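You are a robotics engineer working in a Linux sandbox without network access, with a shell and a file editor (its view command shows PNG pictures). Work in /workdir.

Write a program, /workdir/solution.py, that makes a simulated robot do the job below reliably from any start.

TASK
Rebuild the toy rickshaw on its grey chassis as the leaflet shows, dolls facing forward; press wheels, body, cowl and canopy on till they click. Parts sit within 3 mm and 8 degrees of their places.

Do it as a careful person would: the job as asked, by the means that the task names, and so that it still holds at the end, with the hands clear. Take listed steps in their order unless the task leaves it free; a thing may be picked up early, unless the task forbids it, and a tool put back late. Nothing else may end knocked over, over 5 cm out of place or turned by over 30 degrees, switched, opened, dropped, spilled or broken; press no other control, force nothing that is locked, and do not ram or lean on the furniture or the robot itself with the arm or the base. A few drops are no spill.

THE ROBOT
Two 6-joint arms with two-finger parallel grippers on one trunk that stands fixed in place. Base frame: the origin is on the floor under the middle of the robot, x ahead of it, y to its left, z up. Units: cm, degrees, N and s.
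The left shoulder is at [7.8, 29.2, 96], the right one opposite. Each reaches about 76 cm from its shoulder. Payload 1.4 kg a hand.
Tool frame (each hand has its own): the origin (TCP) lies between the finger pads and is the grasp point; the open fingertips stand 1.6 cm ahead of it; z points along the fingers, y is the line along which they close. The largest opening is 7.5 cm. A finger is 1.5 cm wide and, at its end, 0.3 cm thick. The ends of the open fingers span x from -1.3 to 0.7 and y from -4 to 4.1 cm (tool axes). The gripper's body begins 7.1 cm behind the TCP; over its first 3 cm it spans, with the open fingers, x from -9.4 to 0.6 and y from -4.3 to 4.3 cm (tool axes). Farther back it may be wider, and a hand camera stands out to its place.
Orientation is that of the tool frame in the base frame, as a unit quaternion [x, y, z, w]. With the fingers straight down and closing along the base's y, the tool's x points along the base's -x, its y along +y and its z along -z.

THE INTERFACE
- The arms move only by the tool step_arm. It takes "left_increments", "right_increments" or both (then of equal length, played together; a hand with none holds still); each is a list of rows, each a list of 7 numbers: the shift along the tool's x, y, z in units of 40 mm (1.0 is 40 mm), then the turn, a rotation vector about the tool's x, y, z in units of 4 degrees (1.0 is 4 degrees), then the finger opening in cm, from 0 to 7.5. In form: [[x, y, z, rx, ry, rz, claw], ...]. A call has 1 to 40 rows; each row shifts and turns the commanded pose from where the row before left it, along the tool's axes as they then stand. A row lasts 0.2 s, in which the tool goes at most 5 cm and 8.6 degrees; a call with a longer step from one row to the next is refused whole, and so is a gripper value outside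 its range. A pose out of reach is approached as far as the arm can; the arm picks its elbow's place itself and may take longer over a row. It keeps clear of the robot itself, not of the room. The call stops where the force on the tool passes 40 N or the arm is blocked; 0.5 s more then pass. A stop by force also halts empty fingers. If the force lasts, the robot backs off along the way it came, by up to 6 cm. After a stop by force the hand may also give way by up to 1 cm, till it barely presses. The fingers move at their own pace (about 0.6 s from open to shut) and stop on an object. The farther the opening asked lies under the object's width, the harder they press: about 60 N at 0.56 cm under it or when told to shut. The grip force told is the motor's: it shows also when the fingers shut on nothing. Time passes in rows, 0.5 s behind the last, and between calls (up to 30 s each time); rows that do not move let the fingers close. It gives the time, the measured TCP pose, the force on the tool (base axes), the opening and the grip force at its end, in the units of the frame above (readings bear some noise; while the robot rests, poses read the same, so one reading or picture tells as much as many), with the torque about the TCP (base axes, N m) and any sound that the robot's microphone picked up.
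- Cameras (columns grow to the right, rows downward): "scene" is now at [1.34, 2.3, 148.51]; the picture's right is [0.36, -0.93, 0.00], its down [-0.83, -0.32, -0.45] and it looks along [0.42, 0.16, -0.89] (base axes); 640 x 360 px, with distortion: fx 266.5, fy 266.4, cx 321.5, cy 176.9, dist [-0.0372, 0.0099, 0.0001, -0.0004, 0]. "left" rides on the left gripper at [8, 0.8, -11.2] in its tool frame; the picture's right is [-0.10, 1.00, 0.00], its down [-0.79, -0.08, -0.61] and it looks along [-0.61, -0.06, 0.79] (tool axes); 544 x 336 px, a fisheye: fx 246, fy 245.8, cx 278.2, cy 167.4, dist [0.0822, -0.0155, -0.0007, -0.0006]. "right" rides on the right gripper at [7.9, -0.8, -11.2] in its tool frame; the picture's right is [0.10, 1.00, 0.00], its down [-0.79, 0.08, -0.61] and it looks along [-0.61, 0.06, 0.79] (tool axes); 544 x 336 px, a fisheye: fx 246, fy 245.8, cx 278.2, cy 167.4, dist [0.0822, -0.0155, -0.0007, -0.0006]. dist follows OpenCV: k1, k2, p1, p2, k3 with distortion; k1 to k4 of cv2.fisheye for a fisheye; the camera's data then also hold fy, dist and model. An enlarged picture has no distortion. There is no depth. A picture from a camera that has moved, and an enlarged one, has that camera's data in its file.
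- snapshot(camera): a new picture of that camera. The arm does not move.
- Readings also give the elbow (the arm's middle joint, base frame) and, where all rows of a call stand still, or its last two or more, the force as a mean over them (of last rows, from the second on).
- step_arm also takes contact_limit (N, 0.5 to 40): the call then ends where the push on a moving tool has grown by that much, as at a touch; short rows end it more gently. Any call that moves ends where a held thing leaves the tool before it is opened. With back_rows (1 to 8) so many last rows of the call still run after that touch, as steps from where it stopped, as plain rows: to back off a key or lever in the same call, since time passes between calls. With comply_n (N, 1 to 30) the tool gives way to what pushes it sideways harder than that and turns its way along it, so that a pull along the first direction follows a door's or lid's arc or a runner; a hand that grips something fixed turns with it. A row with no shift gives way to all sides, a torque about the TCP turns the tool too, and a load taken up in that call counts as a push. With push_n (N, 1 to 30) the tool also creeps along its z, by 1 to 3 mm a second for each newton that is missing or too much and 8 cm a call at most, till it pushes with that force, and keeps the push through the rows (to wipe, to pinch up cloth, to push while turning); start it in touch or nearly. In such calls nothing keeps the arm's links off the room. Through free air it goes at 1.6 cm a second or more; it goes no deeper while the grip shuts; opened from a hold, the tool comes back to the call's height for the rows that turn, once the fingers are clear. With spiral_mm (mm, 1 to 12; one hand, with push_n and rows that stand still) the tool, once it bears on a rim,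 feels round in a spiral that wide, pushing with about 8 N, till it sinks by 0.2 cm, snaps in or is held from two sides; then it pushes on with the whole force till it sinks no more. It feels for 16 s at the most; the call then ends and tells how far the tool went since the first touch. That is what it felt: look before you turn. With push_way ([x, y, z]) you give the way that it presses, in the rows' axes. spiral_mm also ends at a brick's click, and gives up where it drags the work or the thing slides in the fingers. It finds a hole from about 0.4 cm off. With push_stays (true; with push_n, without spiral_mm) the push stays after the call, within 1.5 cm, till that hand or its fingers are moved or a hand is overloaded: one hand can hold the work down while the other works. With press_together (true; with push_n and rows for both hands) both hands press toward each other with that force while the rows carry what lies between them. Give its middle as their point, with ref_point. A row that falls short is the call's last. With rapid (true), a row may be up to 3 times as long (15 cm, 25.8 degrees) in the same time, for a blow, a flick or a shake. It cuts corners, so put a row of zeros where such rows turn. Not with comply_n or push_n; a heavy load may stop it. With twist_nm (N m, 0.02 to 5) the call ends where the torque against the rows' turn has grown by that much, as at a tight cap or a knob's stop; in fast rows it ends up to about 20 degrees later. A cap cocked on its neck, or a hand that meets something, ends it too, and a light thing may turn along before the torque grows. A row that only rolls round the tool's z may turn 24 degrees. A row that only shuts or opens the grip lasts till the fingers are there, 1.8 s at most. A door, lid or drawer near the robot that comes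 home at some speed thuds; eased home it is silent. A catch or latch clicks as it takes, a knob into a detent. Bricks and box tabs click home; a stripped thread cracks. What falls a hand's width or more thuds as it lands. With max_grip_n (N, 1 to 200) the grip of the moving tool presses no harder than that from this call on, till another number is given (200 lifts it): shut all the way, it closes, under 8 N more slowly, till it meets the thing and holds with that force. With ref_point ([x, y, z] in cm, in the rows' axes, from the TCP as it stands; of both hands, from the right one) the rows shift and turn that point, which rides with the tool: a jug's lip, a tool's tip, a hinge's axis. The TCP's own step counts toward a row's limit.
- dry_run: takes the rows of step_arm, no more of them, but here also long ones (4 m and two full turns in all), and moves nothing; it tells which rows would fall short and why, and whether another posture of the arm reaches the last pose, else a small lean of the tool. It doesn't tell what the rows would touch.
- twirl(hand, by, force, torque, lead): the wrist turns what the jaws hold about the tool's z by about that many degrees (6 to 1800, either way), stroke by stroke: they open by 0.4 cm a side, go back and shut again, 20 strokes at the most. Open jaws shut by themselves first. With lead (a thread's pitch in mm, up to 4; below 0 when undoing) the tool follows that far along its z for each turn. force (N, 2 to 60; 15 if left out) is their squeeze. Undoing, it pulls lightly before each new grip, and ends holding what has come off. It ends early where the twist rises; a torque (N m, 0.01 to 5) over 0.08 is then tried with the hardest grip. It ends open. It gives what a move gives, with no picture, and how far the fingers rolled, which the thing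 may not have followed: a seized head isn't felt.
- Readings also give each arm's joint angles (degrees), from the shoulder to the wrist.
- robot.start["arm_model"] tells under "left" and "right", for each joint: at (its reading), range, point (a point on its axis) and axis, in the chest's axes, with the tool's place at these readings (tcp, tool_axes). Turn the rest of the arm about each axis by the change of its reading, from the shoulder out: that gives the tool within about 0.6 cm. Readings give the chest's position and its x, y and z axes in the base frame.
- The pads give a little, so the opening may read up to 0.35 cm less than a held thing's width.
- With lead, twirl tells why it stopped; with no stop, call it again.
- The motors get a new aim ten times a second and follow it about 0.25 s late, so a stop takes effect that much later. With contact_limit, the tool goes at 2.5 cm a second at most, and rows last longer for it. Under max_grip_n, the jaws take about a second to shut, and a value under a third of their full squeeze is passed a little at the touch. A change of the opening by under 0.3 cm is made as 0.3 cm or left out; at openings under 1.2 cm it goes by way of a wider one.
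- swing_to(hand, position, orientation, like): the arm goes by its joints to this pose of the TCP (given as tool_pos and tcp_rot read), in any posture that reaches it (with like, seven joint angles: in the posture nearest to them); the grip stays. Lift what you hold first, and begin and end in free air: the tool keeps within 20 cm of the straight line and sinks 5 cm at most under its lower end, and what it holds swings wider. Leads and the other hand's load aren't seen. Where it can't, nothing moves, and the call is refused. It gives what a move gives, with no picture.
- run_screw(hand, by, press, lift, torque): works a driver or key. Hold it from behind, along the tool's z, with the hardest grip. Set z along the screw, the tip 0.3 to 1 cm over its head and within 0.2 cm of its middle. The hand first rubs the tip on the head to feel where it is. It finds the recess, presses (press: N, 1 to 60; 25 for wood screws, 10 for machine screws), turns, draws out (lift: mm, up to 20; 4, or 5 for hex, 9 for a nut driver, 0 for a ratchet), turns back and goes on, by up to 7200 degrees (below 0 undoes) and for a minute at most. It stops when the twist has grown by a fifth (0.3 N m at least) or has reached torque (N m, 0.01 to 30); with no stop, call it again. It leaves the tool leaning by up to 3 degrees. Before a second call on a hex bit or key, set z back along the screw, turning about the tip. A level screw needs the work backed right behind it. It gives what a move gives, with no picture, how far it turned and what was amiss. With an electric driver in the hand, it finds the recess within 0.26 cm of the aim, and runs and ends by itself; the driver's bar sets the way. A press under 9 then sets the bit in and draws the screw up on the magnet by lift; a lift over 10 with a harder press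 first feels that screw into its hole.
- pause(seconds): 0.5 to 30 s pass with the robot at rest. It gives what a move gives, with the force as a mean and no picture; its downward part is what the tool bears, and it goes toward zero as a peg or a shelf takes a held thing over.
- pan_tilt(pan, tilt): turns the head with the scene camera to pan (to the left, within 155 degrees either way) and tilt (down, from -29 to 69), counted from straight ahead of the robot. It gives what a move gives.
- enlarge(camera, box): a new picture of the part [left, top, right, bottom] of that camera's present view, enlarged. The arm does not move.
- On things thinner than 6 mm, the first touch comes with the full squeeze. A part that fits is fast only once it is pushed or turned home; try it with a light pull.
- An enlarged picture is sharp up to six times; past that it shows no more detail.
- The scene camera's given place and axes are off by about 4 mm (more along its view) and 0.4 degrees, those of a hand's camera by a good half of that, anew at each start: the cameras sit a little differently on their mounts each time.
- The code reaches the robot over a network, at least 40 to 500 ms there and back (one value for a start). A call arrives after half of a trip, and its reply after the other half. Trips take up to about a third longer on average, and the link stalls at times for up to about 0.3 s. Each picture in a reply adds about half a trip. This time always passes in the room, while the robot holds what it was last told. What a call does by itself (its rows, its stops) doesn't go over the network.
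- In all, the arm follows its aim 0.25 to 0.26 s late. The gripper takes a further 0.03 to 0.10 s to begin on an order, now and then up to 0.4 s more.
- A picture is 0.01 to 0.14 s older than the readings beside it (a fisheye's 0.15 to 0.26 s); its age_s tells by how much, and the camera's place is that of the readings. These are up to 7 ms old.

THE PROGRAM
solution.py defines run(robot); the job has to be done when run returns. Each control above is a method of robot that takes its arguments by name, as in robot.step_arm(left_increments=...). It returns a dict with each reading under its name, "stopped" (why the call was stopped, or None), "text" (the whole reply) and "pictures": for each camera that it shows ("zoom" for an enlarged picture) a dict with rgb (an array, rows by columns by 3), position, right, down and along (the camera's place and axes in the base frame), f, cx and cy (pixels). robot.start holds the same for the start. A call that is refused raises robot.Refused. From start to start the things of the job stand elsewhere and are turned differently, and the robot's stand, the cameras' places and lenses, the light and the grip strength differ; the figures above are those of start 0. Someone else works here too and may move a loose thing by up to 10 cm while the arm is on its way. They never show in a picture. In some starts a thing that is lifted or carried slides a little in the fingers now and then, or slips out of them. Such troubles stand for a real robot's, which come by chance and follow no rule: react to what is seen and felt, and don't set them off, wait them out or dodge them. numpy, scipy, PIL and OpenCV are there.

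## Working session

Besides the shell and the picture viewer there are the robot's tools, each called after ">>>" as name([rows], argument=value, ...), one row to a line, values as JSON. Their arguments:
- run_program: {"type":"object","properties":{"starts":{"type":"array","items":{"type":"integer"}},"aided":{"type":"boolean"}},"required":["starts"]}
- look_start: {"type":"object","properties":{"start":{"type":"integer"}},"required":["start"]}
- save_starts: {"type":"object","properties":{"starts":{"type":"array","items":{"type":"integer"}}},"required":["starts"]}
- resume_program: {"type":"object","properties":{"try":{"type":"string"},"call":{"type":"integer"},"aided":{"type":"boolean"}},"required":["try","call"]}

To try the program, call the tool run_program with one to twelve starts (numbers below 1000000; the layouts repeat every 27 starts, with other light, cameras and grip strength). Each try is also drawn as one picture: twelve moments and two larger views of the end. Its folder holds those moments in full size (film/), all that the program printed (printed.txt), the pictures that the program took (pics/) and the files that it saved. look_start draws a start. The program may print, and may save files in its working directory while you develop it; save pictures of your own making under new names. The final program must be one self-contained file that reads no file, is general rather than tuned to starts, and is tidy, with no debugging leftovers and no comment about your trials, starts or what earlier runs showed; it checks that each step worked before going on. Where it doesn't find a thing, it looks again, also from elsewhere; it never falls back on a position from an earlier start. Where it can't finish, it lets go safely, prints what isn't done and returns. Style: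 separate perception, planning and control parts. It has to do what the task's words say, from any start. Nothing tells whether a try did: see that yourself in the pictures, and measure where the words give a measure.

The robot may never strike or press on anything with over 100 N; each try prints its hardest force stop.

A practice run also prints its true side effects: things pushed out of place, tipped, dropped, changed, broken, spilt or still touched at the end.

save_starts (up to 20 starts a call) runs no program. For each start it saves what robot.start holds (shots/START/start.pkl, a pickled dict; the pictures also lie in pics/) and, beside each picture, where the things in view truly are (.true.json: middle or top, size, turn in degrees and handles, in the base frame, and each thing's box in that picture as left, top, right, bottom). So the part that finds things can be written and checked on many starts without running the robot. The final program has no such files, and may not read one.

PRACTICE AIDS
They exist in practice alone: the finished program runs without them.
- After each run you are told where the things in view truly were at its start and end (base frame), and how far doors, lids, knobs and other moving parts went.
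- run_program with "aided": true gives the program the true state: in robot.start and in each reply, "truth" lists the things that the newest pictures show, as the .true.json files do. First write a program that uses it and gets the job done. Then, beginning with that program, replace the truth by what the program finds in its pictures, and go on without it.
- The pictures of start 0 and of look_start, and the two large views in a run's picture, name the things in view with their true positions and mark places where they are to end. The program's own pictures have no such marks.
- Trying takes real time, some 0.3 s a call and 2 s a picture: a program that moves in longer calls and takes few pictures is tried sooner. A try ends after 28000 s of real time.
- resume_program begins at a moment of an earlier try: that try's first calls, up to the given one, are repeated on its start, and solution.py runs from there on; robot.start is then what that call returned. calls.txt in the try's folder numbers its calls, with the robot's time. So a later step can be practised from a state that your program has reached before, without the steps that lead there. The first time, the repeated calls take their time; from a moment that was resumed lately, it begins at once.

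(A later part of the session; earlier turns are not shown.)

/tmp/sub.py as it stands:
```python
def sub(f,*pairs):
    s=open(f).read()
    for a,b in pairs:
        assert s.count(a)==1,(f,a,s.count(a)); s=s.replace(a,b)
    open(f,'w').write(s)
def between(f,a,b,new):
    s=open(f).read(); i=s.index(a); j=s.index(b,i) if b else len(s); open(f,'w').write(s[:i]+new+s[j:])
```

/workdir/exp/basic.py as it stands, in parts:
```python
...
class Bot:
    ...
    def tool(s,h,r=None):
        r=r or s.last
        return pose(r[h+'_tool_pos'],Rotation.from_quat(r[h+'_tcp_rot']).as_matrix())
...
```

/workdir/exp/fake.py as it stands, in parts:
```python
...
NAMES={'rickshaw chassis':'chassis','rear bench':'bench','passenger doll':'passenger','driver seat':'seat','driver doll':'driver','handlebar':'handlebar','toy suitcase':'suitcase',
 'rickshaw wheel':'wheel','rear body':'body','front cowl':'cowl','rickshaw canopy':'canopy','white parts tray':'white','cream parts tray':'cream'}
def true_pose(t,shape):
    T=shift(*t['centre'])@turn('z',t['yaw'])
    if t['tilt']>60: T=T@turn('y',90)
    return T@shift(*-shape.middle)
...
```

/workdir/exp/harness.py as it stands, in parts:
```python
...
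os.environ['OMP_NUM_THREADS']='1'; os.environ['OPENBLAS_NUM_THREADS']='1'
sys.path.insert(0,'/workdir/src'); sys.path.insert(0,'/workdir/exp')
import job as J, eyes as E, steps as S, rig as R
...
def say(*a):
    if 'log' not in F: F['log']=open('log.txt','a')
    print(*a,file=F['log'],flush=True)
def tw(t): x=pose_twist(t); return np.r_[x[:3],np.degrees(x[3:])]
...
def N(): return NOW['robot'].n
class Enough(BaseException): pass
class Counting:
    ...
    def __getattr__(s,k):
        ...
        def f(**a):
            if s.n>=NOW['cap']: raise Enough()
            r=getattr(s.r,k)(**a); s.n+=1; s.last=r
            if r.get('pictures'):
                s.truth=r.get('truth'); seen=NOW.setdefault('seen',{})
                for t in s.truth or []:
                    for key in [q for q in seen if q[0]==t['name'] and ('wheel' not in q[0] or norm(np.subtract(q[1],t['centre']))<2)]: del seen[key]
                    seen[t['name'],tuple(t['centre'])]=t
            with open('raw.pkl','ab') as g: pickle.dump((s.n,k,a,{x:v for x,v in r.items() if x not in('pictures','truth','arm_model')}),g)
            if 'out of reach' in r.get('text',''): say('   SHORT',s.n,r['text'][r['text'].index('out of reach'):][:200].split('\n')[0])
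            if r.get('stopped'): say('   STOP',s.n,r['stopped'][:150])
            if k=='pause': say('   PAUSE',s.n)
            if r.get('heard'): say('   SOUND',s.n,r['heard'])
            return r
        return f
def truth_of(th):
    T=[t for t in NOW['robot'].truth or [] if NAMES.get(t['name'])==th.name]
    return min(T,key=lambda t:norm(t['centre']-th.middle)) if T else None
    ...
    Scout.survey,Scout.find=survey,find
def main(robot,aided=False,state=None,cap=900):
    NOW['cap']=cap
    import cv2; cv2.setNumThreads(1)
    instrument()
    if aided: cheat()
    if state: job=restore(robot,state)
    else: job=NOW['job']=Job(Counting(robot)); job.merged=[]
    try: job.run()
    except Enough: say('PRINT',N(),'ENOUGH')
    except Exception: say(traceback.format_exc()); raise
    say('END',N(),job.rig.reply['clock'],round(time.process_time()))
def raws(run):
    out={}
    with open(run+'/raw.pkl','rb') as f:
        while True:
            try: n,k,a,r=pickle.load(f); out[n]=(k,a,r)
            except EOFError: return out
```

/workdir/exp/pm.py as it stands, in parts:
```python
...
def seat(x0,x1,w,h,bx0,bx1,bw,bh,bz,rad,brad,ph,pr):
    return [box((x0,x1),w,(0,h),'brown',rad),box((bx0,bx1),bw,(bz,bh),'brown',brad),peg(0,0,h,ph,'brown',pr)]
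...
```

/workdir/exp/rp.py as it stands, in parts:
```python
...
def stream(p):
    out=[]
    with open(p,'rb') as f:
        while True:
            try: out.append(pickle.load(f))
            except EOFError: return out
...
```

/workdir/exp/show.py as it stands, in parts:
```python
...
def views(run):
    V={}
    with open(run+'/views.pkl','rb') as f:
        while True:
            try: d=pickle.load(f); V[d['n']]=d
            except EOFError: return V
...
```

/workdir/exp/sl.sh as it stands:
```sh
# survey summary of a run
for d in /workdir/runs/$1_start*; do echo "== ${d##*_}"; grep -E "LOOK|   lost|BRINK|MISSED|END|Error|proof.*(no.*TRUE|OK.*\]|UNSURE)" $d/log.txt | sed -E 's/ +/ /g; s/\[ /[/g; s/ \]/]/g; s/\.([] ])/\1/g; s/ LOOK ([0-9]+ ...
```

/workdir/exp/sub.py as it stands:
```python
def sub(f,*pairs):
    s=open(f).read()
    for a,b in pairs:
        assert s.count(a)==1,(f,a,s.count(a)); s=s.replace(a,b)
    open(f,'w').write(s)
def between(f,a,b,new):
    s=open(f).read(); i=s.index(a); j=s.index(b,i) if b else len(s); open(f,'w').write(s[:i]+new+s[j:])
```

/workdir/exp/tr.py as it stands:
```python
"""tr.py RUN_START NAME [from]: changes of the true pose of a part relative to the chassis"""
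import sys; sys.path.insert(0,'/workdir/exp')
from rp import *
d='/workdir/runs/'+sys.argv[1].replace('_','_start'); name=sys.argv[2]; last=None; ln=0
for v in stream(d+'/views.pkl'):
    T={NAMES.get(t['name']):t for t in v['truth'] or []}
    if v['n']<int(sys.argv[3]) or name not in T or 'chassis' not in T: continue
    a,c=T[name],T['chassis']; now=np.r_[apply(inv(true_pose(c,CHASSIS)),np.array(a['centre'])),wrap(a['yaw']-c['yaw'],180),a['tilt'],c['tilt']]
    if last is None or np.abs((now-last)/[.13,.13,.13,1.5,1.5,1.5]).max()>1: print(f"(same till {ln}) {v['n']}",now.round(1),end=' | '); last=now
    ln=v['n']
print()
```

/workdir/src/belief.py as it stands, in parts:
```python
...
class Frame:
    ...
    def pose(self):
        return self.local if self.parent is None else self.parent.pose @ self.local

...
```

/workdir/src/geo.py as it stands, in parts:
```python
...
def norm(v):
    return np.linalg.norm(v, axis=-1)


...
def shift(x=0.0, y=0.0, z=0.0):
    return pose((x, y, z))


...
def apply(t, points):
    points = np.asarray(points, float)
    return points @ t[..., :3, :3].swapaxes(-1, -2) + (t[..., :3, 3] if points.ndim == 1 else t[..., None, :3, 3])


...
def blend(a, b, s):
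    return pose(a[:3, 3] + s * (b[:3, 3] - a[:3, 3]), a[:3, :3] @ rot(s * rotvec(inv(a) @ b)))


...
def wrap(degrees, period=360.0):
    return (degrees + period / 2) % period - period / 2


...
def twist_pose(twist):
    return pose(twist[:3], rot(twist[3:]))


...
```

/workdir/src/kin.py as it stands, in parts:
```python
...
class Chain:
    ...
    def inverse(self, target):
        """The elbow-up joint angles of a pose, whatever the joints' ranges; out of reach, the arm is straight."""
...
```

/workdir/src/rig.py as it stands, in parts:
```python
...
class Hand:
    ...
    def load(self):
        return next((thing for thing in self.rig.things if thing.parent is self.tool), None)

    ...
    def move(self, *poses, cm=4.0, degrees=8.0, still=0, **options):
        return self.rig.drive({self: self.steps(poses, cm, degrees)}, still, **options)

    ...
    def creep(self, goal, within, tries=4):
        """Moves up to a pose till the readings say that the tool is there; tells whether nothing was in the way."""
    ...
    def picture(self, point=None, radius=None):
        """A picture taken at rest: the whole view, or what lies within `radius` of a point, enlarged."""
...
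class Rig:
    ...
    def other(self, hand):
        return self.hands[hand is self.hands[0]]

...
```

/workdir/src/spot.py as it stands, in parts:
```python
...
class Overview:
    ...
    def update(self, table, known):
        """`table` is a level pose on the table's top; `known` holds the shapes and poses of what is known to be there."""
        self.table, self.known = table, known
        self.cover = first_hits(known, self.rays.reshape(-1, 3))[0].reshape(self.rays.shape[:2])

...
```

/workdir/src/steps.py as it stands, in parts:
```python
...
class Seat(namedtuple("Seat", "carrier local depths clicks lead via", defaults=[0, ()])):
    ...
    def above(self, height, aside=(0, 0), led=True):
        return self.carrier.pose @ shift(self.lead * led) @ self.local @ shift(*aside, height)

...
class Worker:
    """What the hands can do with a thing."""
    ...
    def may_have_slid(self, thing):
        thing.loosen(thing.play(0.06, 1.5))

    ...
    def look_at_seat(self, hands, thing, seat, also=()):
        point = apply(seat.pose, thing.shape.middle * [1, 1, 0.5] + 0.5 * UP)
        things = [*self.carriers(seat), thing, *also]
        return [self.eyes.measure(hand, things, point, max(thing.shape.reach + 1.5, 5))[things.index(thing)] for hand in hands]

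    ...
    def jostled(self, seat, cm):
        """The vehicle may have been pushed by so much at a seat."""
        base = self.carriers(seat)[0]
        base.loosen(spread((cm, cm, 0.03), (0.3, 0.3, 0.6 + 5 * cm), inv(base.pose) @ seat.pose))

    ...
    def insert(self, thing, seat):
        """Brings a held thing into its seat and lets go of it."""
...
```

View /tmp/a.png

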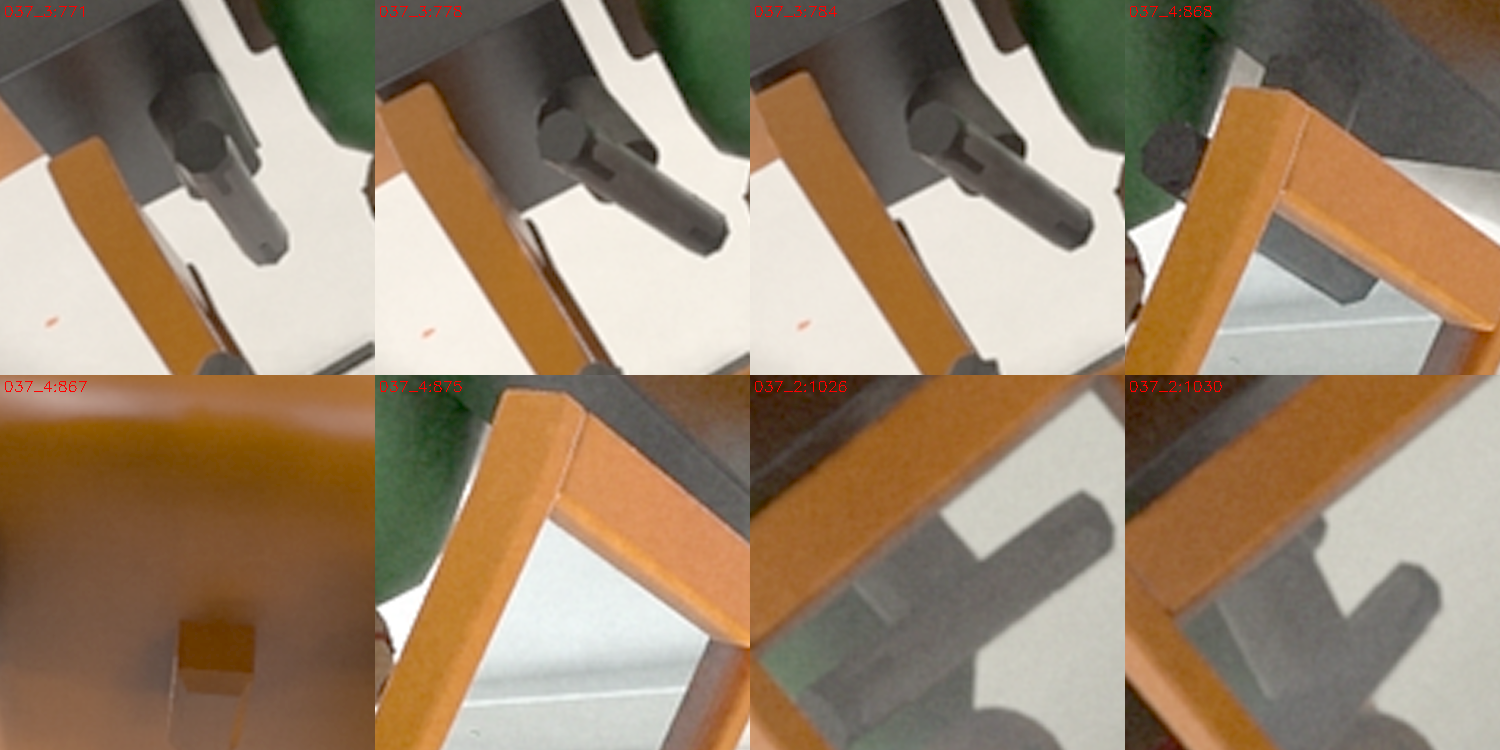

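```bash
cd /workdir; cat > /tmp/e.py <<'E'
exec(open('/tmp/sub.py').read())
sub('exp/harness.py',("""            r=getattr(s.r,k)(**a); s.n+=1; s.last=r
""","""            r=recorded(s.n+1,k) if s.n<NOW.get('upto',0) else getattr(s.r,k)(**a); s.n+=1; s.last=r
"""),
("def truth_of(th):","""def recorded(n,k):
    import json,glob,cv2
    R=NOW['raws']; assert R[n][0]==k,(n,k,R[n][0]); r=dict(R[n][2])
    if k in('enlarge','snapshot'):
        order=[q for q in sorted(R) if R[q][0] in('enlarge','snapshot')]
        f=[f for f in sorted(glob.glob(NOW['from']+'/pics/*.png'),key=lambda f:int(f.split('/')[-1].split('_')[0])) if not f.split('/')[-1].startswith('000')]
        f=f[len(f)-len(order):][order.index(n)]; d=json.load(open(f[:-3]+'json')); d['rgb']=cv2.imread(f)[...,::-1].copy()
        r['pictures']={'zoom' if k=='enlarge' else R[n][1]['camera']:d}
    return r
def truth_of(th):"""),
("def main(robot,aided=False,state=None,cap=900):\n    NOW['cap']=cap","def main(robot,aided=False,state=None,cap=900,upto=0):\n    NOW['cap']=cap\n    if upto: NOW.update(upto=upto,raws=raws(os.path.dirname(state))); NOW['from']=os.path.dirname(state)"))
E
python /tmp/e.py; mkdir -p /tmp/w_start3; cat > solution.py <<'E'
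import sys; sys.path.insert(0,'/workdir/exp')
import harness
from harness import *
def rel():
    T={NAMES.get(t['name']):t for t in NOW['robot'].truth or []}; c=T['chassis']; M=inv(true_pose(c,CHASSIS))
    return ' '.join(f"{n} {apply(M,np.array(T[n]['centre'])).round(1)} y{wrap(T[n]['yaw']-c['yaw'],180):.0f} t{T[n]['tilt']:.0f}" for n in('handlebar','driver','canopy') if n in T)+f" ch {c['centre']} {c['yaw']} {c['tilt']}"
def edge_in(self,thing,seat):
    hand=thing.holder; mate=self.rig.other(hand); free=hand.force; say('EDGE at',N())
    way=list(seat.pose@seat.via@inv(thing.local)); way=[hand.tool.pose]+way
    for i,(a,b) in enumerate(zip(way,way[1:])):
        for s in(.34,.67,1):
            hand.move(blend(a,b,s),cm=.12,degrees=1.5,still=2,contact_limit=14)
            mate.picture(apply(seat.pose,(5,0,1)),3.5); say('X',N(),i,s,(hand.force-free).round(1),rel())
    for _ in range(4): mate.picture(apply(seat.pose,(5,0,1)),3.5); say('X',N(),rel())
    raise Enough()
def run(robot):
    Worker.edge_in=edge_in
    harness.main(robot,state='/workdir/runs/037_start3/state_742.pkl',upto=775,cap=1000)
E
python - <<'E'
import sys; sys.path.insert(0,'/workdir/exp')
from harness import *
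R=raws('/workdir/runs/037_start3')
for n in range(768,786):
    k,a,r=R[n]; print(n,k,len(a.get('left_increments',a.get('right_increments',[]))),a.get('contact_limit',''),r.get('left_contact_force',''),r.get('left_gripper_force',''),r['clock'] if 'clock' in r else '')
E
```

```text
768 step_arm 3 8 [-1.0, 0.1, 0.8] 0.1 970.8
769 step_arm 4 8 [0.0, -0.3, 1.0] 0.1 972.3
770 enlarge 0    
771 enlarge 0    
772 step_arm 3 8 [-0.2, 0.1, -0.7] 0.0 975.4
773 step_arm 3 8 [-0.4, 1.4, 1.6] 0.1 976.6
774 step_arm 3 8 [1.0, 0.5, 0.0] 0.0 977.7
775 step_arm 3 8 [1.1, 0.3, 0.0] 0.0 979.1
776 step_arm 24 14 [-0.1, 0.3, 0.0] 0.0 984.5
777 enlarge 0    
778 enlarge 0    
779 step_arm 3 8 [0.5, -0.1, 0.2] 0.1 987.7
780 step_arm 3 8 [-0.8, -0.4, 0.5] 0.1 988.9
781 step_arm 3 8 [-0.4, 0.3, 0.3] 0.1 990.1
782 step_arm 3 8 [-0.4, 0.3, -0.2] 0.1 991.2
783 enlarge 0    
784 enlarge 0    
785 step_arm 3 8 [0.2, -0.1, -0.2] 0.0 994.5
```

```bash
cd /tmp/w_start3; rm -f *; cat > /tmp/dry.py <<'E'
import sys; sys.path.insert(0,'/workdir')
import solution
class Rb:
    start={}; Refused=KeyError
    def __getattr__(s,k): 
        def f(**a): print('LIVE',k); raise SystemExit
        return f
solution.run(Rb())
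E
python /tmp/dry.py; tail -3 log.txt
```

```text
LIVE step_arm
    see 771 l chassis  ag 0.78 0.80 0.80 ext 83 sur 1.0 [-0.    0.    0.   -0.02  0.03  0.04]
    see 771 l canopy  ag 0.75 0.78 0.78 ext 36 sur 1.3 [-0.01 -0.01  0.01 -0.06 -0.06  0.08]
EDGE at 775
```

>>> resume_program(try="037_start3", call=775, aided=true)

```text
start 3: the program ran to its end; ended at 1011 s after 34 calls; force stops 0; side effects: auto canopy is still touched; picture: runs/038_start3/film.png
truly, at the start (base frame, cm): rickshaw chassis middle [49.1, 14.6, 75.0], turned 33.0 degrees; rear bench middle [63.6, 39.1, 76.4], turned -92.0 degrees; passenger doll middle [63.3, 31.1, 76.4], turned -92.0 degrees; driver seat middle [52.4, -7.9, 76.0], turned -93.0 degrees; driver doll middle [72.4, -21.3, 76.0], turned -57.0 degrees; handlebar middle [66.4, -26.4, 75.7], turned 50.0 degrees; toy suitcase middle [49.2, -16.7, 75.2], turned -18.0 degrees; rickshaw wheel middle [53.9, 50.9, 74.9], turned -92.0 degrees; rickshaw wheel middle [53.7, 43.9, 74.9], turned -92.0 degrees; rickshaw wheel middle [53.5, 36.9, 74.9], turned -92.0 degrees; rickshaw wheel middle [53.3, 29.9, 74.9], turned -92.0 degrees; rear body middle [63.8, 48.8, 76.0], turned -92.0 degrees; front cowl middle [62.5, -9.8, 75.7], turned -93.0 degrees; rickshaw canopy middle [48.0, -31.0, 77.5], turned -106.0 degrees; white parts tray middle [57.0, -19.3, 74.8], turned -93.0 degrees
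truly, at the end (base frame, cm): rickshaw chassis middle [48.1, 9.6, 76.0], turned -100.0 degrees; rear bench middle [49.0, 15.2, 79.1], turned -100.0 degrees; passenger doll middle [48.9, 14.9, 80.4], turned -100.0 degrees; driver seat middle [47.9, 8.5, 77.8], turned -101.0 degrees; driver doll middle [47.9, 8.4, 80.2], turned -99.0 degrees; handlebar middle [47.4, 6.2, 79.4], turned 98.0 degrees; toy suitcase middle [49.2, -16.6, 75.2], turned -18.0 degrees; rickshaw wheel middle [45.9, 2.8, 75.7], turned 80.0 degrees; rickshaw wheel middle [47.8, 2.5, 75.7], turned 80.0 degrees; rickshaw wheel middle [45.9, 14.8, 75.7], turned -100.0 degrees; rickshaw wheel middle [51.9, 13.7, 75.7], turned 80.0 degrees; rear body middle [48.8, 13.7, 77.8], turned -99.0 degrees; front cowl middle [47.1, 4.2, 77.6], turned -100.0 degrees; rickshaw canopy middle [48.2, 10.9, 82.3], turned -100.0 degrees; white parts tray middle [57.0, -19.3, 74.8], turned -93.0 degrees; cream parts tray middle [59.4, 40.3, 74.7], turned -92.0 degrees
```

```bash
cd /workdir; cp /tmp/dry.py exp/; grep "^X" runs/038_start3/log.txt | sed -E 's/ +/ /g; s/\[ /[/g; s/ \]/]/g; s/driver [^c]*//' | cut -c1-150
```

```text
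X 777 0 0.34 [0.3 1. 0.7] handlebar [11. -0. 4.4] y1 t0 canopy [6.1 -0.2 7.8] y0 t0 ch [47.8, 9.7, 76.0] -100.0 0
X 779 0 0.67 [1.7 1.3 0.1] handlebar [11. -0. 4.4] y1 t0 canopy [6. -0.2 7.8] y0 t0 ch [47.8, 9.7, 76.0] -100.0 0
X 781 0 1 [1.6 2.5 0.3] handlebar [11. -0. 4.4] y1 t0 canopy [6.2 -0.4 7.8] y0 t1 ch [47.8, 9.7, 76.0] -100.0 0
X 783 1 0.34 [2.3 2.6 0.] handlebar [11. -0. 4.4] y1 t0 canopy [6.1 -0.4 7.7] y0 t2 ch [47.8, 9.7, 76.0] -100.0 0
X 785 1 0.67 [1.9 1.6 -0.2] handlebar [11. -0. 4.4] y1 t0 canopy [6.1 -0.6 7.5] y0 t5 ch [47.8, 9.7, 76.0] -100.0 0
X 787 1 1 [2. 1.7 0.1] handlebar [10.8 0.3 4.6] y18 t22 canopy [6. -0.4 7.5] y0 t6 ch [47.5, 9.7, 76.0] -100.0 0
X 789 2 0.34 [0.1 0.1 -0.1] handlebar [10.8 0.2 4.6] y18 t22 canopy [5.9 -0.3 7.7] y0 t7 ch [47.6, 9.7, 76.0] -100.0 0
X 791 2 0.67 [1.1 0.7 1.2] handlebar [10.9 -0.1 4.6] y16 t16 canopy [6.1 -0.5 7.4] y1 t6 ch [47.8, 9.8, 76.2] -101.0 5
X 793 2 1 [-0.2 1.4 0.9] handlebar [11.1 0.1 4.4] y15 t4 canopy [6. -0.3 7.6] y1 t6 ch [47.8, 9.8, 76.0] -101.0 0
X 795 3 0.34 [1. 0.7 2.3] handlebar [11. -0.1 4.3] y13 t5 canopy [6.1 -0.3 7.5] y2 t5 ch [48.1, 9.8, 76.1] -102.0 2
X 797 3 0.67 [0. 0.5 1.7] handlebar [11.1 0. 4.4] y16 t1 canopy [6.1 -0.1 7.5] y2 t3 ch [48.1, 9.8, 76.0] -102.0 1
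X 799 3 1 [1.5 1.9 1.7] handlebar [11.1 -0.2 4.4] y14 t3 canopy [6.3 -0.1 7.3] y0 t1 ch [48.3, 9.9, 76.0] -100.0 1
X 801 4 0.34 [1.3 2.9 1.3] handlebar [11.1 -0. 4.4] y18 t0 canopy [6.4 -0. 7.3] y0 t1 ch [48.2, 9.9, 76.0] -100.0 0
X 803 4 0.67 [2. 3. 0.4] handlebar [11.1 -0. 4.4] y18 t0 canopy [6.3 -0. 7.3] y0 t1 ch [48.2, 9.8, 76.0] -100.0 0
X 805 4 1 [2.1 2.4 0.4] handlebar [11.1 -0.1 4.4] y18 t0 canopy [6.3 -0.1 7.3] y0 t1 ch [48.1, 9.6, 76.0] -100.0 0
X 806 handlebar [11.1 -0.1 4.4] y18 t0 canopy [6.3 -0.1 7.3] y0 t1 ch [48.1, 9.6, 76.0] -100.0 0
X 807 handlebar [11.1 -0.1 4.4] y18 t0 canopy [6.3 -0.1 7.3] y0 t1 ch [48.1, 9.6, 76.0] -100.0 0
X 808 handlebar [11.1 -0.1 4.4] y18 t0 canopy [6.3 -0.1 7.3] y0 t1 ch [48.1, 9.6, 76.0] -100.0 0
X 809 handlebar [11.1 -0.1 4.4] y18 t0 canopy [6.3 -0.1 7.3] y0 t1 ch [48.1, 9.6, 76.0] -100.0 0
```

```bash
cd /workdir; python - <<'E'
import cv2,glob,numpy as np
f=sorted(glob.glob('/workdir/runs/038_start3/pics/*.png'),key=lambda f:int(f.split('/')[-1].split('_')[0]))[-19:]
ims=[]
for i in (3,4,5,6,7,8,11,14):
    im=cv2.resize(cv2.imread(f[i]),(375,375)); im=(255*(im/255)**.6).astype(np.uint8); cv2.putText(im,str(777+2*i),(3,16),0,.5,(0,0,255),1); ims.append(im)
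cv2.imwrite('/tmp/a.png',np.vstack([np.hstack(ims[:4]),np.hstack(ims[4:])]))
E
```

```text
(no output)
```

View /tmp/a.png

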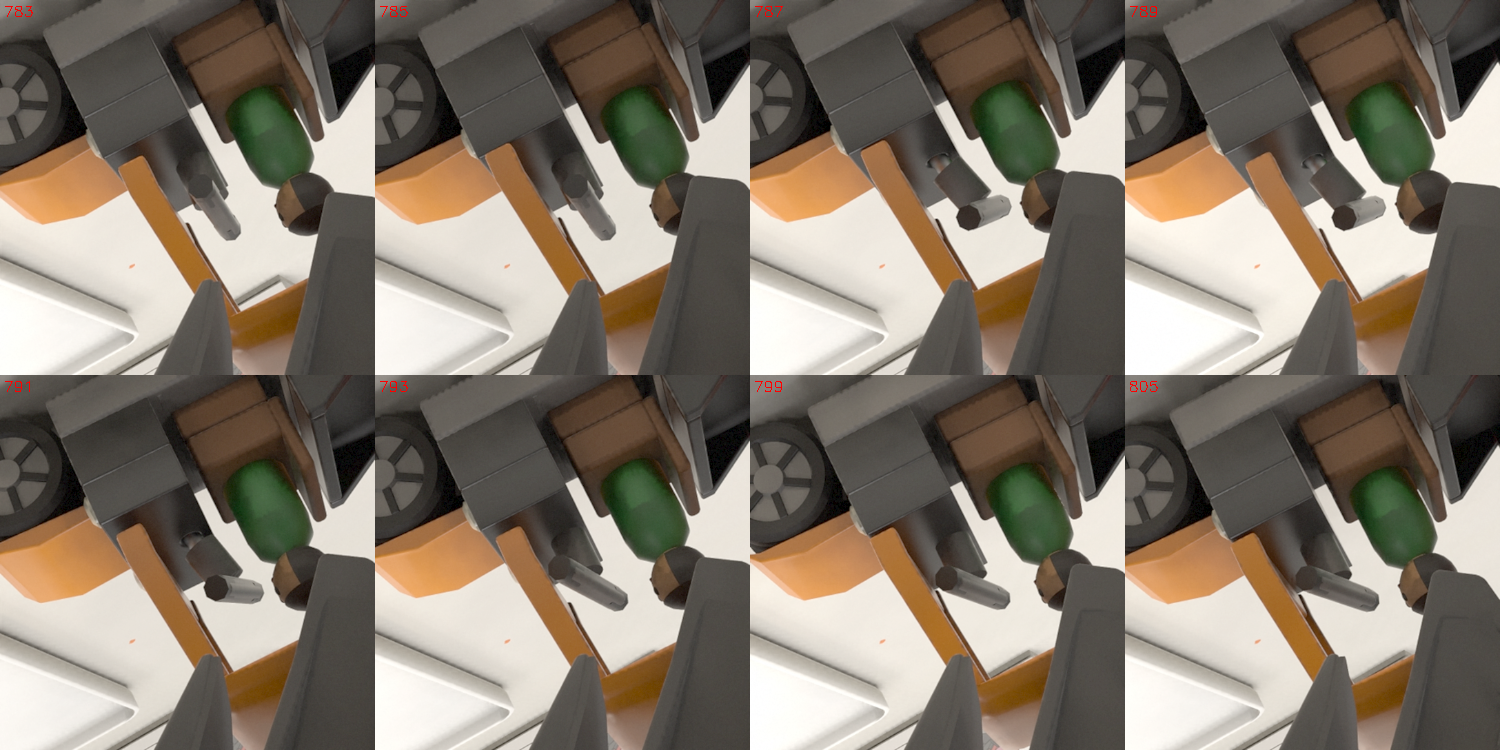

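```bash
cd /workdir; cat > /tmp/head.py <<'E'
import sys; sys.path.insert(0,'/workdir/exp')
import harness
from harness import *
def rel():
    T={NAMES.get(t['name']):t for t in NOW['robot'].truth or []}; c=T['chassis']; M=inv(true_pose(c,CHASSIS))
    return ' '.join(f"{n[0]} {apply(M,np.array(T[n]['centre'])).round(1)} y{wrap(T[n]['yaw']-c['yaw'],180):.0f} t{T[n]['tilt']:.0f}" for n in('handlebar','canopy') if n in T)+f" ch {c['centre']} {c['yaw']:.0f} {c['tilt']}"
E
cp /tmp/head.py solution.py; cat >> solution.py <<'E'
def edge_in(self,thing,seat):
    hand=thing.holder; mate=self.rig.other(hand)
    off=lambda:tw(inv(seat.pose)@thing.pose)
    look=lambda:self.look_at_seat([hand,mate],thing,seat)
    for y in(0,0,.06,-.06,.12,-.12,.18,-.18,0,.25,-.25):
        for _ in range(2):
            hand.creep(seat.above(.8,(0,y))@inv(thing.local),.05); look()
        free=hand.force; a=off()
        hand.move(seat.above(.25,(0,y))@inv(thing.local),cm=.1,degrees=1.5,still=2,contact_limit=14)
        f=(hand.force-free)@seat.pose[:3,:3]; b=off(); self.jostled(seat,.05); self.may_have_slid(thing); look(); say('X',N(),y,'from',a[:3],'to',b[:3],'seen',off().round(2),'F',f.round(1),rel())
        hand.move(seat.above(.9,(0,y))@inv(thing.local),cm=.15,still=2); self.jostled(seat,.05); look()
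    say('X',rel()); raise Enough()
def run(robot):
    Worker.edge_in=edge_in
    harness.main(robot,state='/workdir/runs/037_start3/state_742.pkl',upto=775,cap=1100)
E
cat > exp/x.sh <<'E'
grep "^X" /workdir/runs/${1/_/_start}/log.txt | sed -E 's/ +/ /g; s/\[ /[/g; s/ \]/]/g; s/([ [-])0\./\1./g' | cut -c3-${W:-190}; grep -A12 Traceback /workdir/runs/${1/_/_start}/log.txt | tail -5
E
```

```text
(no output)
```

>>> resume_program(try="037_start3", call=775, aided=true)

```text
start 3: the program ran to its end; ended at 1208 s after 179 calls; force stops 0; side effects: auto canopy is still touched; picture: runs/039_start3/film.png
truly, at the start (base frame, cm): rickshaw chassis middle [49.1, 14.6, 75.0], turned 33.0 degrees; rear bench middle [63.6, 39.1, 76.4], turned -92.0 degrees; passenger doll middle [63.3, 31.1, 76.4], turned -92.0 degrees; driver seat middle [52.4, -7.9, 76.0], turned -93.0 degrees; driver doll middle [72.4, -21.3, 76.0], turned -57.0 degrees; handlebar middle [66.4, -26.4, 75.7], turned 50.0 degrees; toy suitcase middle [49.2, -16.7, 75.2], turned -18.0 degrees; rickshaw wheel middle [53.9, 50.9, 74.9], turned -92.0 degrees; rickshaw wheel middle [53.7, 43.9, 74.9], turned -92.0 degrees; rickshaw wheel middle [53.5, 36.9, 74.9], turned -92.0 degrees; rickshaw wheel middle [53.3, 29.9, 74.9], turned -92.0 degrees; rear body middle [63.8, 48.8, 76.0], turned -92.0 degrees; front cowl middle [62.5, -9.8, 75.7], turned -93.0 degrees; rickshaw canopy middle [48.0, -31.0, 77.5], turned -106.0 degrees; white parts tray middle [57.0, -19.3, 74.8], turned -93.0 degrees
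truly, at the end (base frame, cm): rickshaw chassis middle [47.5, 10.1, 76.0], turned -104.0 degrees; rear bench middle [48.9, 15.5, 79.1], turned -104.0 degrees; passenger doll middle [48.8, 15.1, 80.4], turned -97.0 degrees; driver seat middle [47.2, 9.0, 77.8], turned -104.0 degrees; driver doll middle [47.2, 8.9, 80.2], turned -97.0 degrees; handlebar middle [61.0, 20.9, 74.5], turned 45.0 degrees; toy suitcase middle [49.2, -16.6, 75.2], turned -18.0 degrees; rickshaw wheel middle [44.8, 3.5, 75.7], turned 76.0 degrees; rickshaw wheel middle [46.7, 3.0, 75.7], turned 76.0 degrees; rickshaw wheel middle [45.7, 15.4, 75.7], turned -104.0 degrees; rear body middle [48.5, 14.1, 77.8], turned -104.0 degrees; front cowl middle [46.2, 4.7, 77.6], turned -104.0 degrees; rickshaw canopy middle [47.7, 11.7, 82.8], turned -105.0 degrees; white parts tray middle [57.0, -19.3, 74.8], turned -93.0 degrees; cream parts tray middle [59.4, 40.3, 74.7], turned -92.0 degrees
```

```bash
cd /workdir; bash exp/x.sh 039_3
```

```text
790 0 from [-.2 -.04 .74] to [-.31 .02 .49] seen [-.28 .03 .51 -.02 .58 -.28] F [.2 1. 2.2] h [11.1 -. 4.4] y1 t0 c [6.2 .1 7.6] y0 t1 ch [47.8, 9.8, 76.0] -100 0
808 0 from [-.2 -.03 .65] to [-.32 -.03 .48] seen [-.34 -.06 .49 -.29 .11 .05] F [-.2 -.1 2.1] h [11.1 -. 4.4] y1 t0 c [6.1 -.1 7.6] y0 t1 ch [47.8, 9.8, 76.0] -100 0
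826 .06 from [-.25 .15 .93] to [-.34 -.06 .46] seen [-.31 -.01 .5 -.05 .21 .22] F [.2 .7 1.6] h [11.1 -. 4.4] y1 t0 c [6.1 . 7.6] y0 t1 ch [47.8, 9.8, 76.0] -100 0
841 -.06 from [-.26 -.1 .84] to [-.23 -.09 .29] seen [-.24 -.1 .3 -.29 -.21 .15] F [-.9 -.5 1.2] h [11.1 -. 4.4] y1 t0 c [6.1 -.1 7.4] y0 t1 ch [47.8, 9.8, 76.0] -100 0
859 .12 from [-.08 .13 .67] to [-.17 .2 .49] seen [-.19 .21 .55 .16 -.14 .01] F [. .8 1.9] h [-6.1 10.6 -.5] y-32 t90 c [6.1 .2 7.6] y0 t1 ch [47.6, 9.9, 76.0] -103 0
874 -.12 from [-.23 -.14 .86] to [-.17 -.11 .17] seen [-.06 -.05 .19 -.17 -.02 .45] F [-. -.8 2.3] h [-6. 10.7 -.5] y-32 t90 c [6.3 -. 7.3] y0 t1 ch [47.5, 10.0, 76.0] -103 0
892 .18 from [-.39 .26 1.01] to [-.38 .1 .43] seen [-.36 .18 .5 -.05 .53 .11] F [.1 -.8 1.5] h [-6. 10.7 -.5] y-32 t90 c [6. .2 7.6] y-1 t1 ch [47.5, 10.0, 76.0] -103 0
904 -.18 from [-.26 -.19 .77] to [-.15 -.2 .43] seen [-.17 -.23 .47 -.01 -.2 .01] F [.5 -1.3 .2] h [-6. 10.7 -.5] y-32 t90 c [6.1 -.2 7.6] y-1 t1 ch [47.5, 10.0, 76.0] -103 0
915 0 from [-.23 .04 .78] to [-.22 .02 .5] seen [-.24 .02 .54 -.01 .07 .04] F [.3 -.3 -.] h [-6. 10.7 -.5] y-32 t90 c [6.1 .1 7.6] y-1 t1 ch [47.5, 10.0, 76.0] -103 0
933 .25 from [-.32 .23 .89] to [-.47 .23 .45] seen [-.46 .2 .51 .1 .99 .99] F [-1.3 .4 3.7] h [-6.1 10.5 -.5] y-31 t90 c [6. .2 7.6] y0 t2 ch [47.5, 10.1, 76.0] -104 0
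951 -.25 from [-.12 -.29 .61] to [-.28 -.26 .47] seen [-.28 -.24 .52 .23 .13 .04] F [.8 -1.2 .7] h [-6.1 10.5 -.5] y-31 t90 c [6.1 -.3 7.6] y-1 t1 ch [47.5, 10.1, 76.0] -104 0
h [-6.1 10.5 -.5] y-31 t90 c [6. -.2 7.8] y-1 t1 ch [47.5, 10.1, 76.0] -104 0
```

```bash
cd /workdir; python exp/tr.py 039_3 handlebar 776; python - <<'E'
import sys; sys.path.insert(0,'/workdir/exp')
from rp import *
np.set_printoptions(precision=2,suppress=True,linewidth=200)
R=harness.raws('/workdir/runs/039_start3'); V={v['n']:v for v in stream('/workdir/runs/039_start3/views.pkl')}
for n in range(838,862):
    k,a,r=R[n]
    if k=='step_arm': print(n,len(a['right_increments']),(np.sum(a['right_increments'],0)[:3]*4).round(2),r['right_tool_pos'],r['right_contact_force'],r['right_width'],r.get('heard',''))
    elif n in V:
        P=dict(V[n]['placed']); c=[t for t in V[n]['truth'] if 'chassis' in t['name']][0]; print(n,'   ',harness.tw(inv(P['chassis']@shift(6.33,0,3.9))@P['canopy']),c['centre'],c['yaw'])
E
```

```text
(same till 0) 780 [11.  -0.   4.4  1.   0.   0. ] | (same till 841) 843 [ -6.1  10.6  -0.5 -32.   90.    0. ] | 
838     [-0.26 -0.1   0.84 -0.17 -0.04  0.13] [47.8, 9.8, 76.0] -100.0
839 8 [0.32 0.09 0.49] [47.52, 8.9, 84.42] [-0.4, 0.3, 0.0] 5.58 
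840     [-0.21 -0.08  0.3  -0.07 -0.2   0.04] [47.8, 9.8, 76.0] -100.0
841     [-0.24 -0.1   0.3  -0.29 -0.21  0.15] [47.8, 9.8, 76.0] -100.0
842 7 [-0.4   0.06 -0.45] [47.42, 8.88, 84.66] [-0.1, -0.2, -0.5] 5.58 
843     [-0.08  0.08  0.52  0.14  0.    2.28] [47.6, 9.9, 76.0] -103.0
844     [-0.12  0.07  0.49 -0.07 -0.2   2.49] [47.6, 9.9, 76.0] -103.0
845 3 [-0.28  0.11 -0.15] [47.36, 8.93, 84.97] [0.6, 0.2, -0.1] 5.58 
846 3 [-0.06  0.05  0.07] [47.26, 9.04, 84.99] [-0.5, -0.7, -0.2] 5.58 
847 3 [ 0.1  -0.21 -0.01] [47.54, 9.12, 85.26] [-0.7, -0.7, -0.8] 5.58 
848 3 [0.38 0.03 0.1 ] [47.44, 8.79, 84.7] [0.7, 1.0, 0.9] 5.58 
849     [-0.13  0.14  0.55  0.13 -0.1  -0.34] [47.6, 9.9, 76.0] -103.0
850     [-0.15  0.13  0.54  0.07 -0.17 -0.23] [47.6, 9.9, 76.0] -103.0
851 3 [-0.21 -0.03 -0.15] [47.51, 8.88, 85.0] [-1.0, 0.5, -0.2] 5.58 
852 3 [-0.05  0.22  0.1 ] [47.19, 9.0, 84.73] [0.9, 0.5, -0.7] 5.58 
853 3 [-0.11 -0.24 -0.18] [47.56, 9.02, 85.2] [-1.2, -0.3, -0.5] 5.58 
854 3 [0.29 0.05 0.09] [47.4, 8.79, 84.84] [-0.1, -0.4, -0.6] 5.58 
855     [-0.08  0.13  0.67  0.09 -0.34 -0.11] [47.6, 9.9, 76.0] -103.0
856     [-0.08  0.13  0.67  0.06 -0.36 -0.05] [47.6, 9.9, 76.0] -103.0
857 7 [0.14 0.05 0.44] [47.38, 8.95, 84.65] [0.7, -0.6, 1.3] 5.58 
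858     [-0.17  0.23  0.54  0.39 -0.03 -0.22] [47.6, 9.9, 76.0] -103.0
859     [-0.19  0.21  0.55  0.16 -0.14  0.01] [47.6, 9.9, 76.0] -103.0
860 5 [-0.29  0.11 -0.24] [47.36, 9.14, 84.77] [-0.3, -1.0, -0.9] 5.58 
861     [-0.32  0.18  0.66  0.05  0.3  -0.01] [47.6, 9.9, 76.0] -103.0
```

```bash
cd /workdir; cat > /tmp/j.py <<'E'
import sys,pickle,glob; sys.path.insert(0,'/workdir/exp')
from harness import *
rows=[]
for d in sorted(glob.glob('/workdir/runs/037_start*'))+['/workdir/runs/039_start3']:
    R=raws(d); job=pickle.load(open(f'/workdir/runs/037_start{d[-1]}/state_0.pkl','rb')); ch={h.side:h.chain for h in job.rig.hands}; last=None; prev={}
    for n in sorted(R):
        k,a,r=R[n]
        if 'left_tool_pos' not in r: continue
        P={s:pose(r[s+'_tool_pos'],Rotation.from_quat(r[s+'_tcp_rot']).as_matrix()) for s in ch}
        for s in ch:
            inc=a.get(s+'_increments')
            if inc is None or last is None: continue
            T=last[s]
            for row in inc: T=T@twist_pose(np.array(row[:6])*R_U) if (R_U:=R.get('u',ROW_UNITS)) is not None else T
            q0,qc,q1=ch[s].inverse(np.array([last[s],T,P[s]]))
            if not r.get('stopped'): rows.append(dict(d=d[-10:],n=n,s=s,q=q0,cmd=qc-q0,got=q1-q0,prev=prev.get(s,np.zeros(6)),c=(T-last[s])[:3,3],g=(P[s]-last[s])[:3,3],rows=len(inc),cl=a.get('contact_limit'),F=r[s+'_contact_force']))
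            prev[s]=qc-q0
        last=P
pickle.dump(rows,open('/tmp/rows.pkl','wb'))
S=[r for r in rows if r['cl']==8 and norm(r['c'])<.6 and r['rows']==3]
for lo,hi in((0,45),(45,60),(60,75),(75,90),(90,105),(105,140)):
    s=[r for r in S if lo<=r['q'][2]<hi]
    if not s: continue
    c,g=np.array([r['c'] for r in s]),np.array([r['g'] for r in s]); cj,gj=np.array([r['cmd'] for r in s]),np.array([r['got'] for r in s])
    print(lo,hi,len(s),'|c|',np.median(norm(c)).round(2),'gain',round(np.sum(c*g)/np.sum(c*c),2),'err',np.percentile(norm(g-c),[50,90]).round(2),'jgain',(np.sum(cj*gj,0)/np.sum(cj*cj,0)).round(2),'jerr',(gj-cj).std(0).round(2))
import cv2
im=np.full((500,1500,3),255,np.uint8)
for j in range(6):
    for r in S:
        far=r['q'][2]<62; x,y=int(250*j+125+r['cmd'][j]*150),int(125+250*far-r['got'][j]*150)
        if abs(r['cmd'][j])<.8 and abs(r['got'][j])<.8: cv2.circle(im,(x,y),1,(255,0,0) if r['prev'][j]*r['cmd'][j]>0 else (0,0,255),-1)
    for f in(0,1): cv2.line(im,(250*j+5,245+250*f),(250*j+245,5+250*f),(0,160,0),1)
cv2.imwrite('/tmp/a.png',im)
E
python /tmp/j.py
```

```text
0 45 14 |c| 0.2 gain 1.29 err [0.17 0.24] jgain [0.69 1.64 1.48 1.53 0.63 1.16] jerr [0.08 0.62 1.12 0.84 0.16 0.11]
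45 60 138 |c| 0.21 gain 1.1 err [0.13 0.23] jgain [0.89 1.04 1.28 1.19 0.92 0.93] jerr [0.07 0.23 0.51 0.36 0.15 0.15]
60 75 160 |c| 0.2 gain 1.14 err [0.13 0.26] jgain [0.9  1.01 1.25 1.16 0.87 0.91] jerr [0.08 0.19 0.48 0.4  0.17 0.17]
75 90 104 |c| 0.16 gain 0.99 err [0.1  0.19] jgain [0.86 0.96 1.12 1.05 0.81 0.8 ] jerr [0.09 0.18 0.34 0.3  0.14 0.19]
90 105 80 |c| 0.16 gain 0.96 err [0.1  0.15] jgain [0.89 1.02 1.05 1.05 0.91 1.01] jerr [0.11 0.18 0.32 0.33 0.18 0.17]
105 140 200 |c| 0.15 gain 0.97 err [0.08 0.14] jgain [0.96 1.02 1.02 0.94 0.9  0.91] jerr [0.12 0.15 0.26 0.31 0.17 0.2 ]
```

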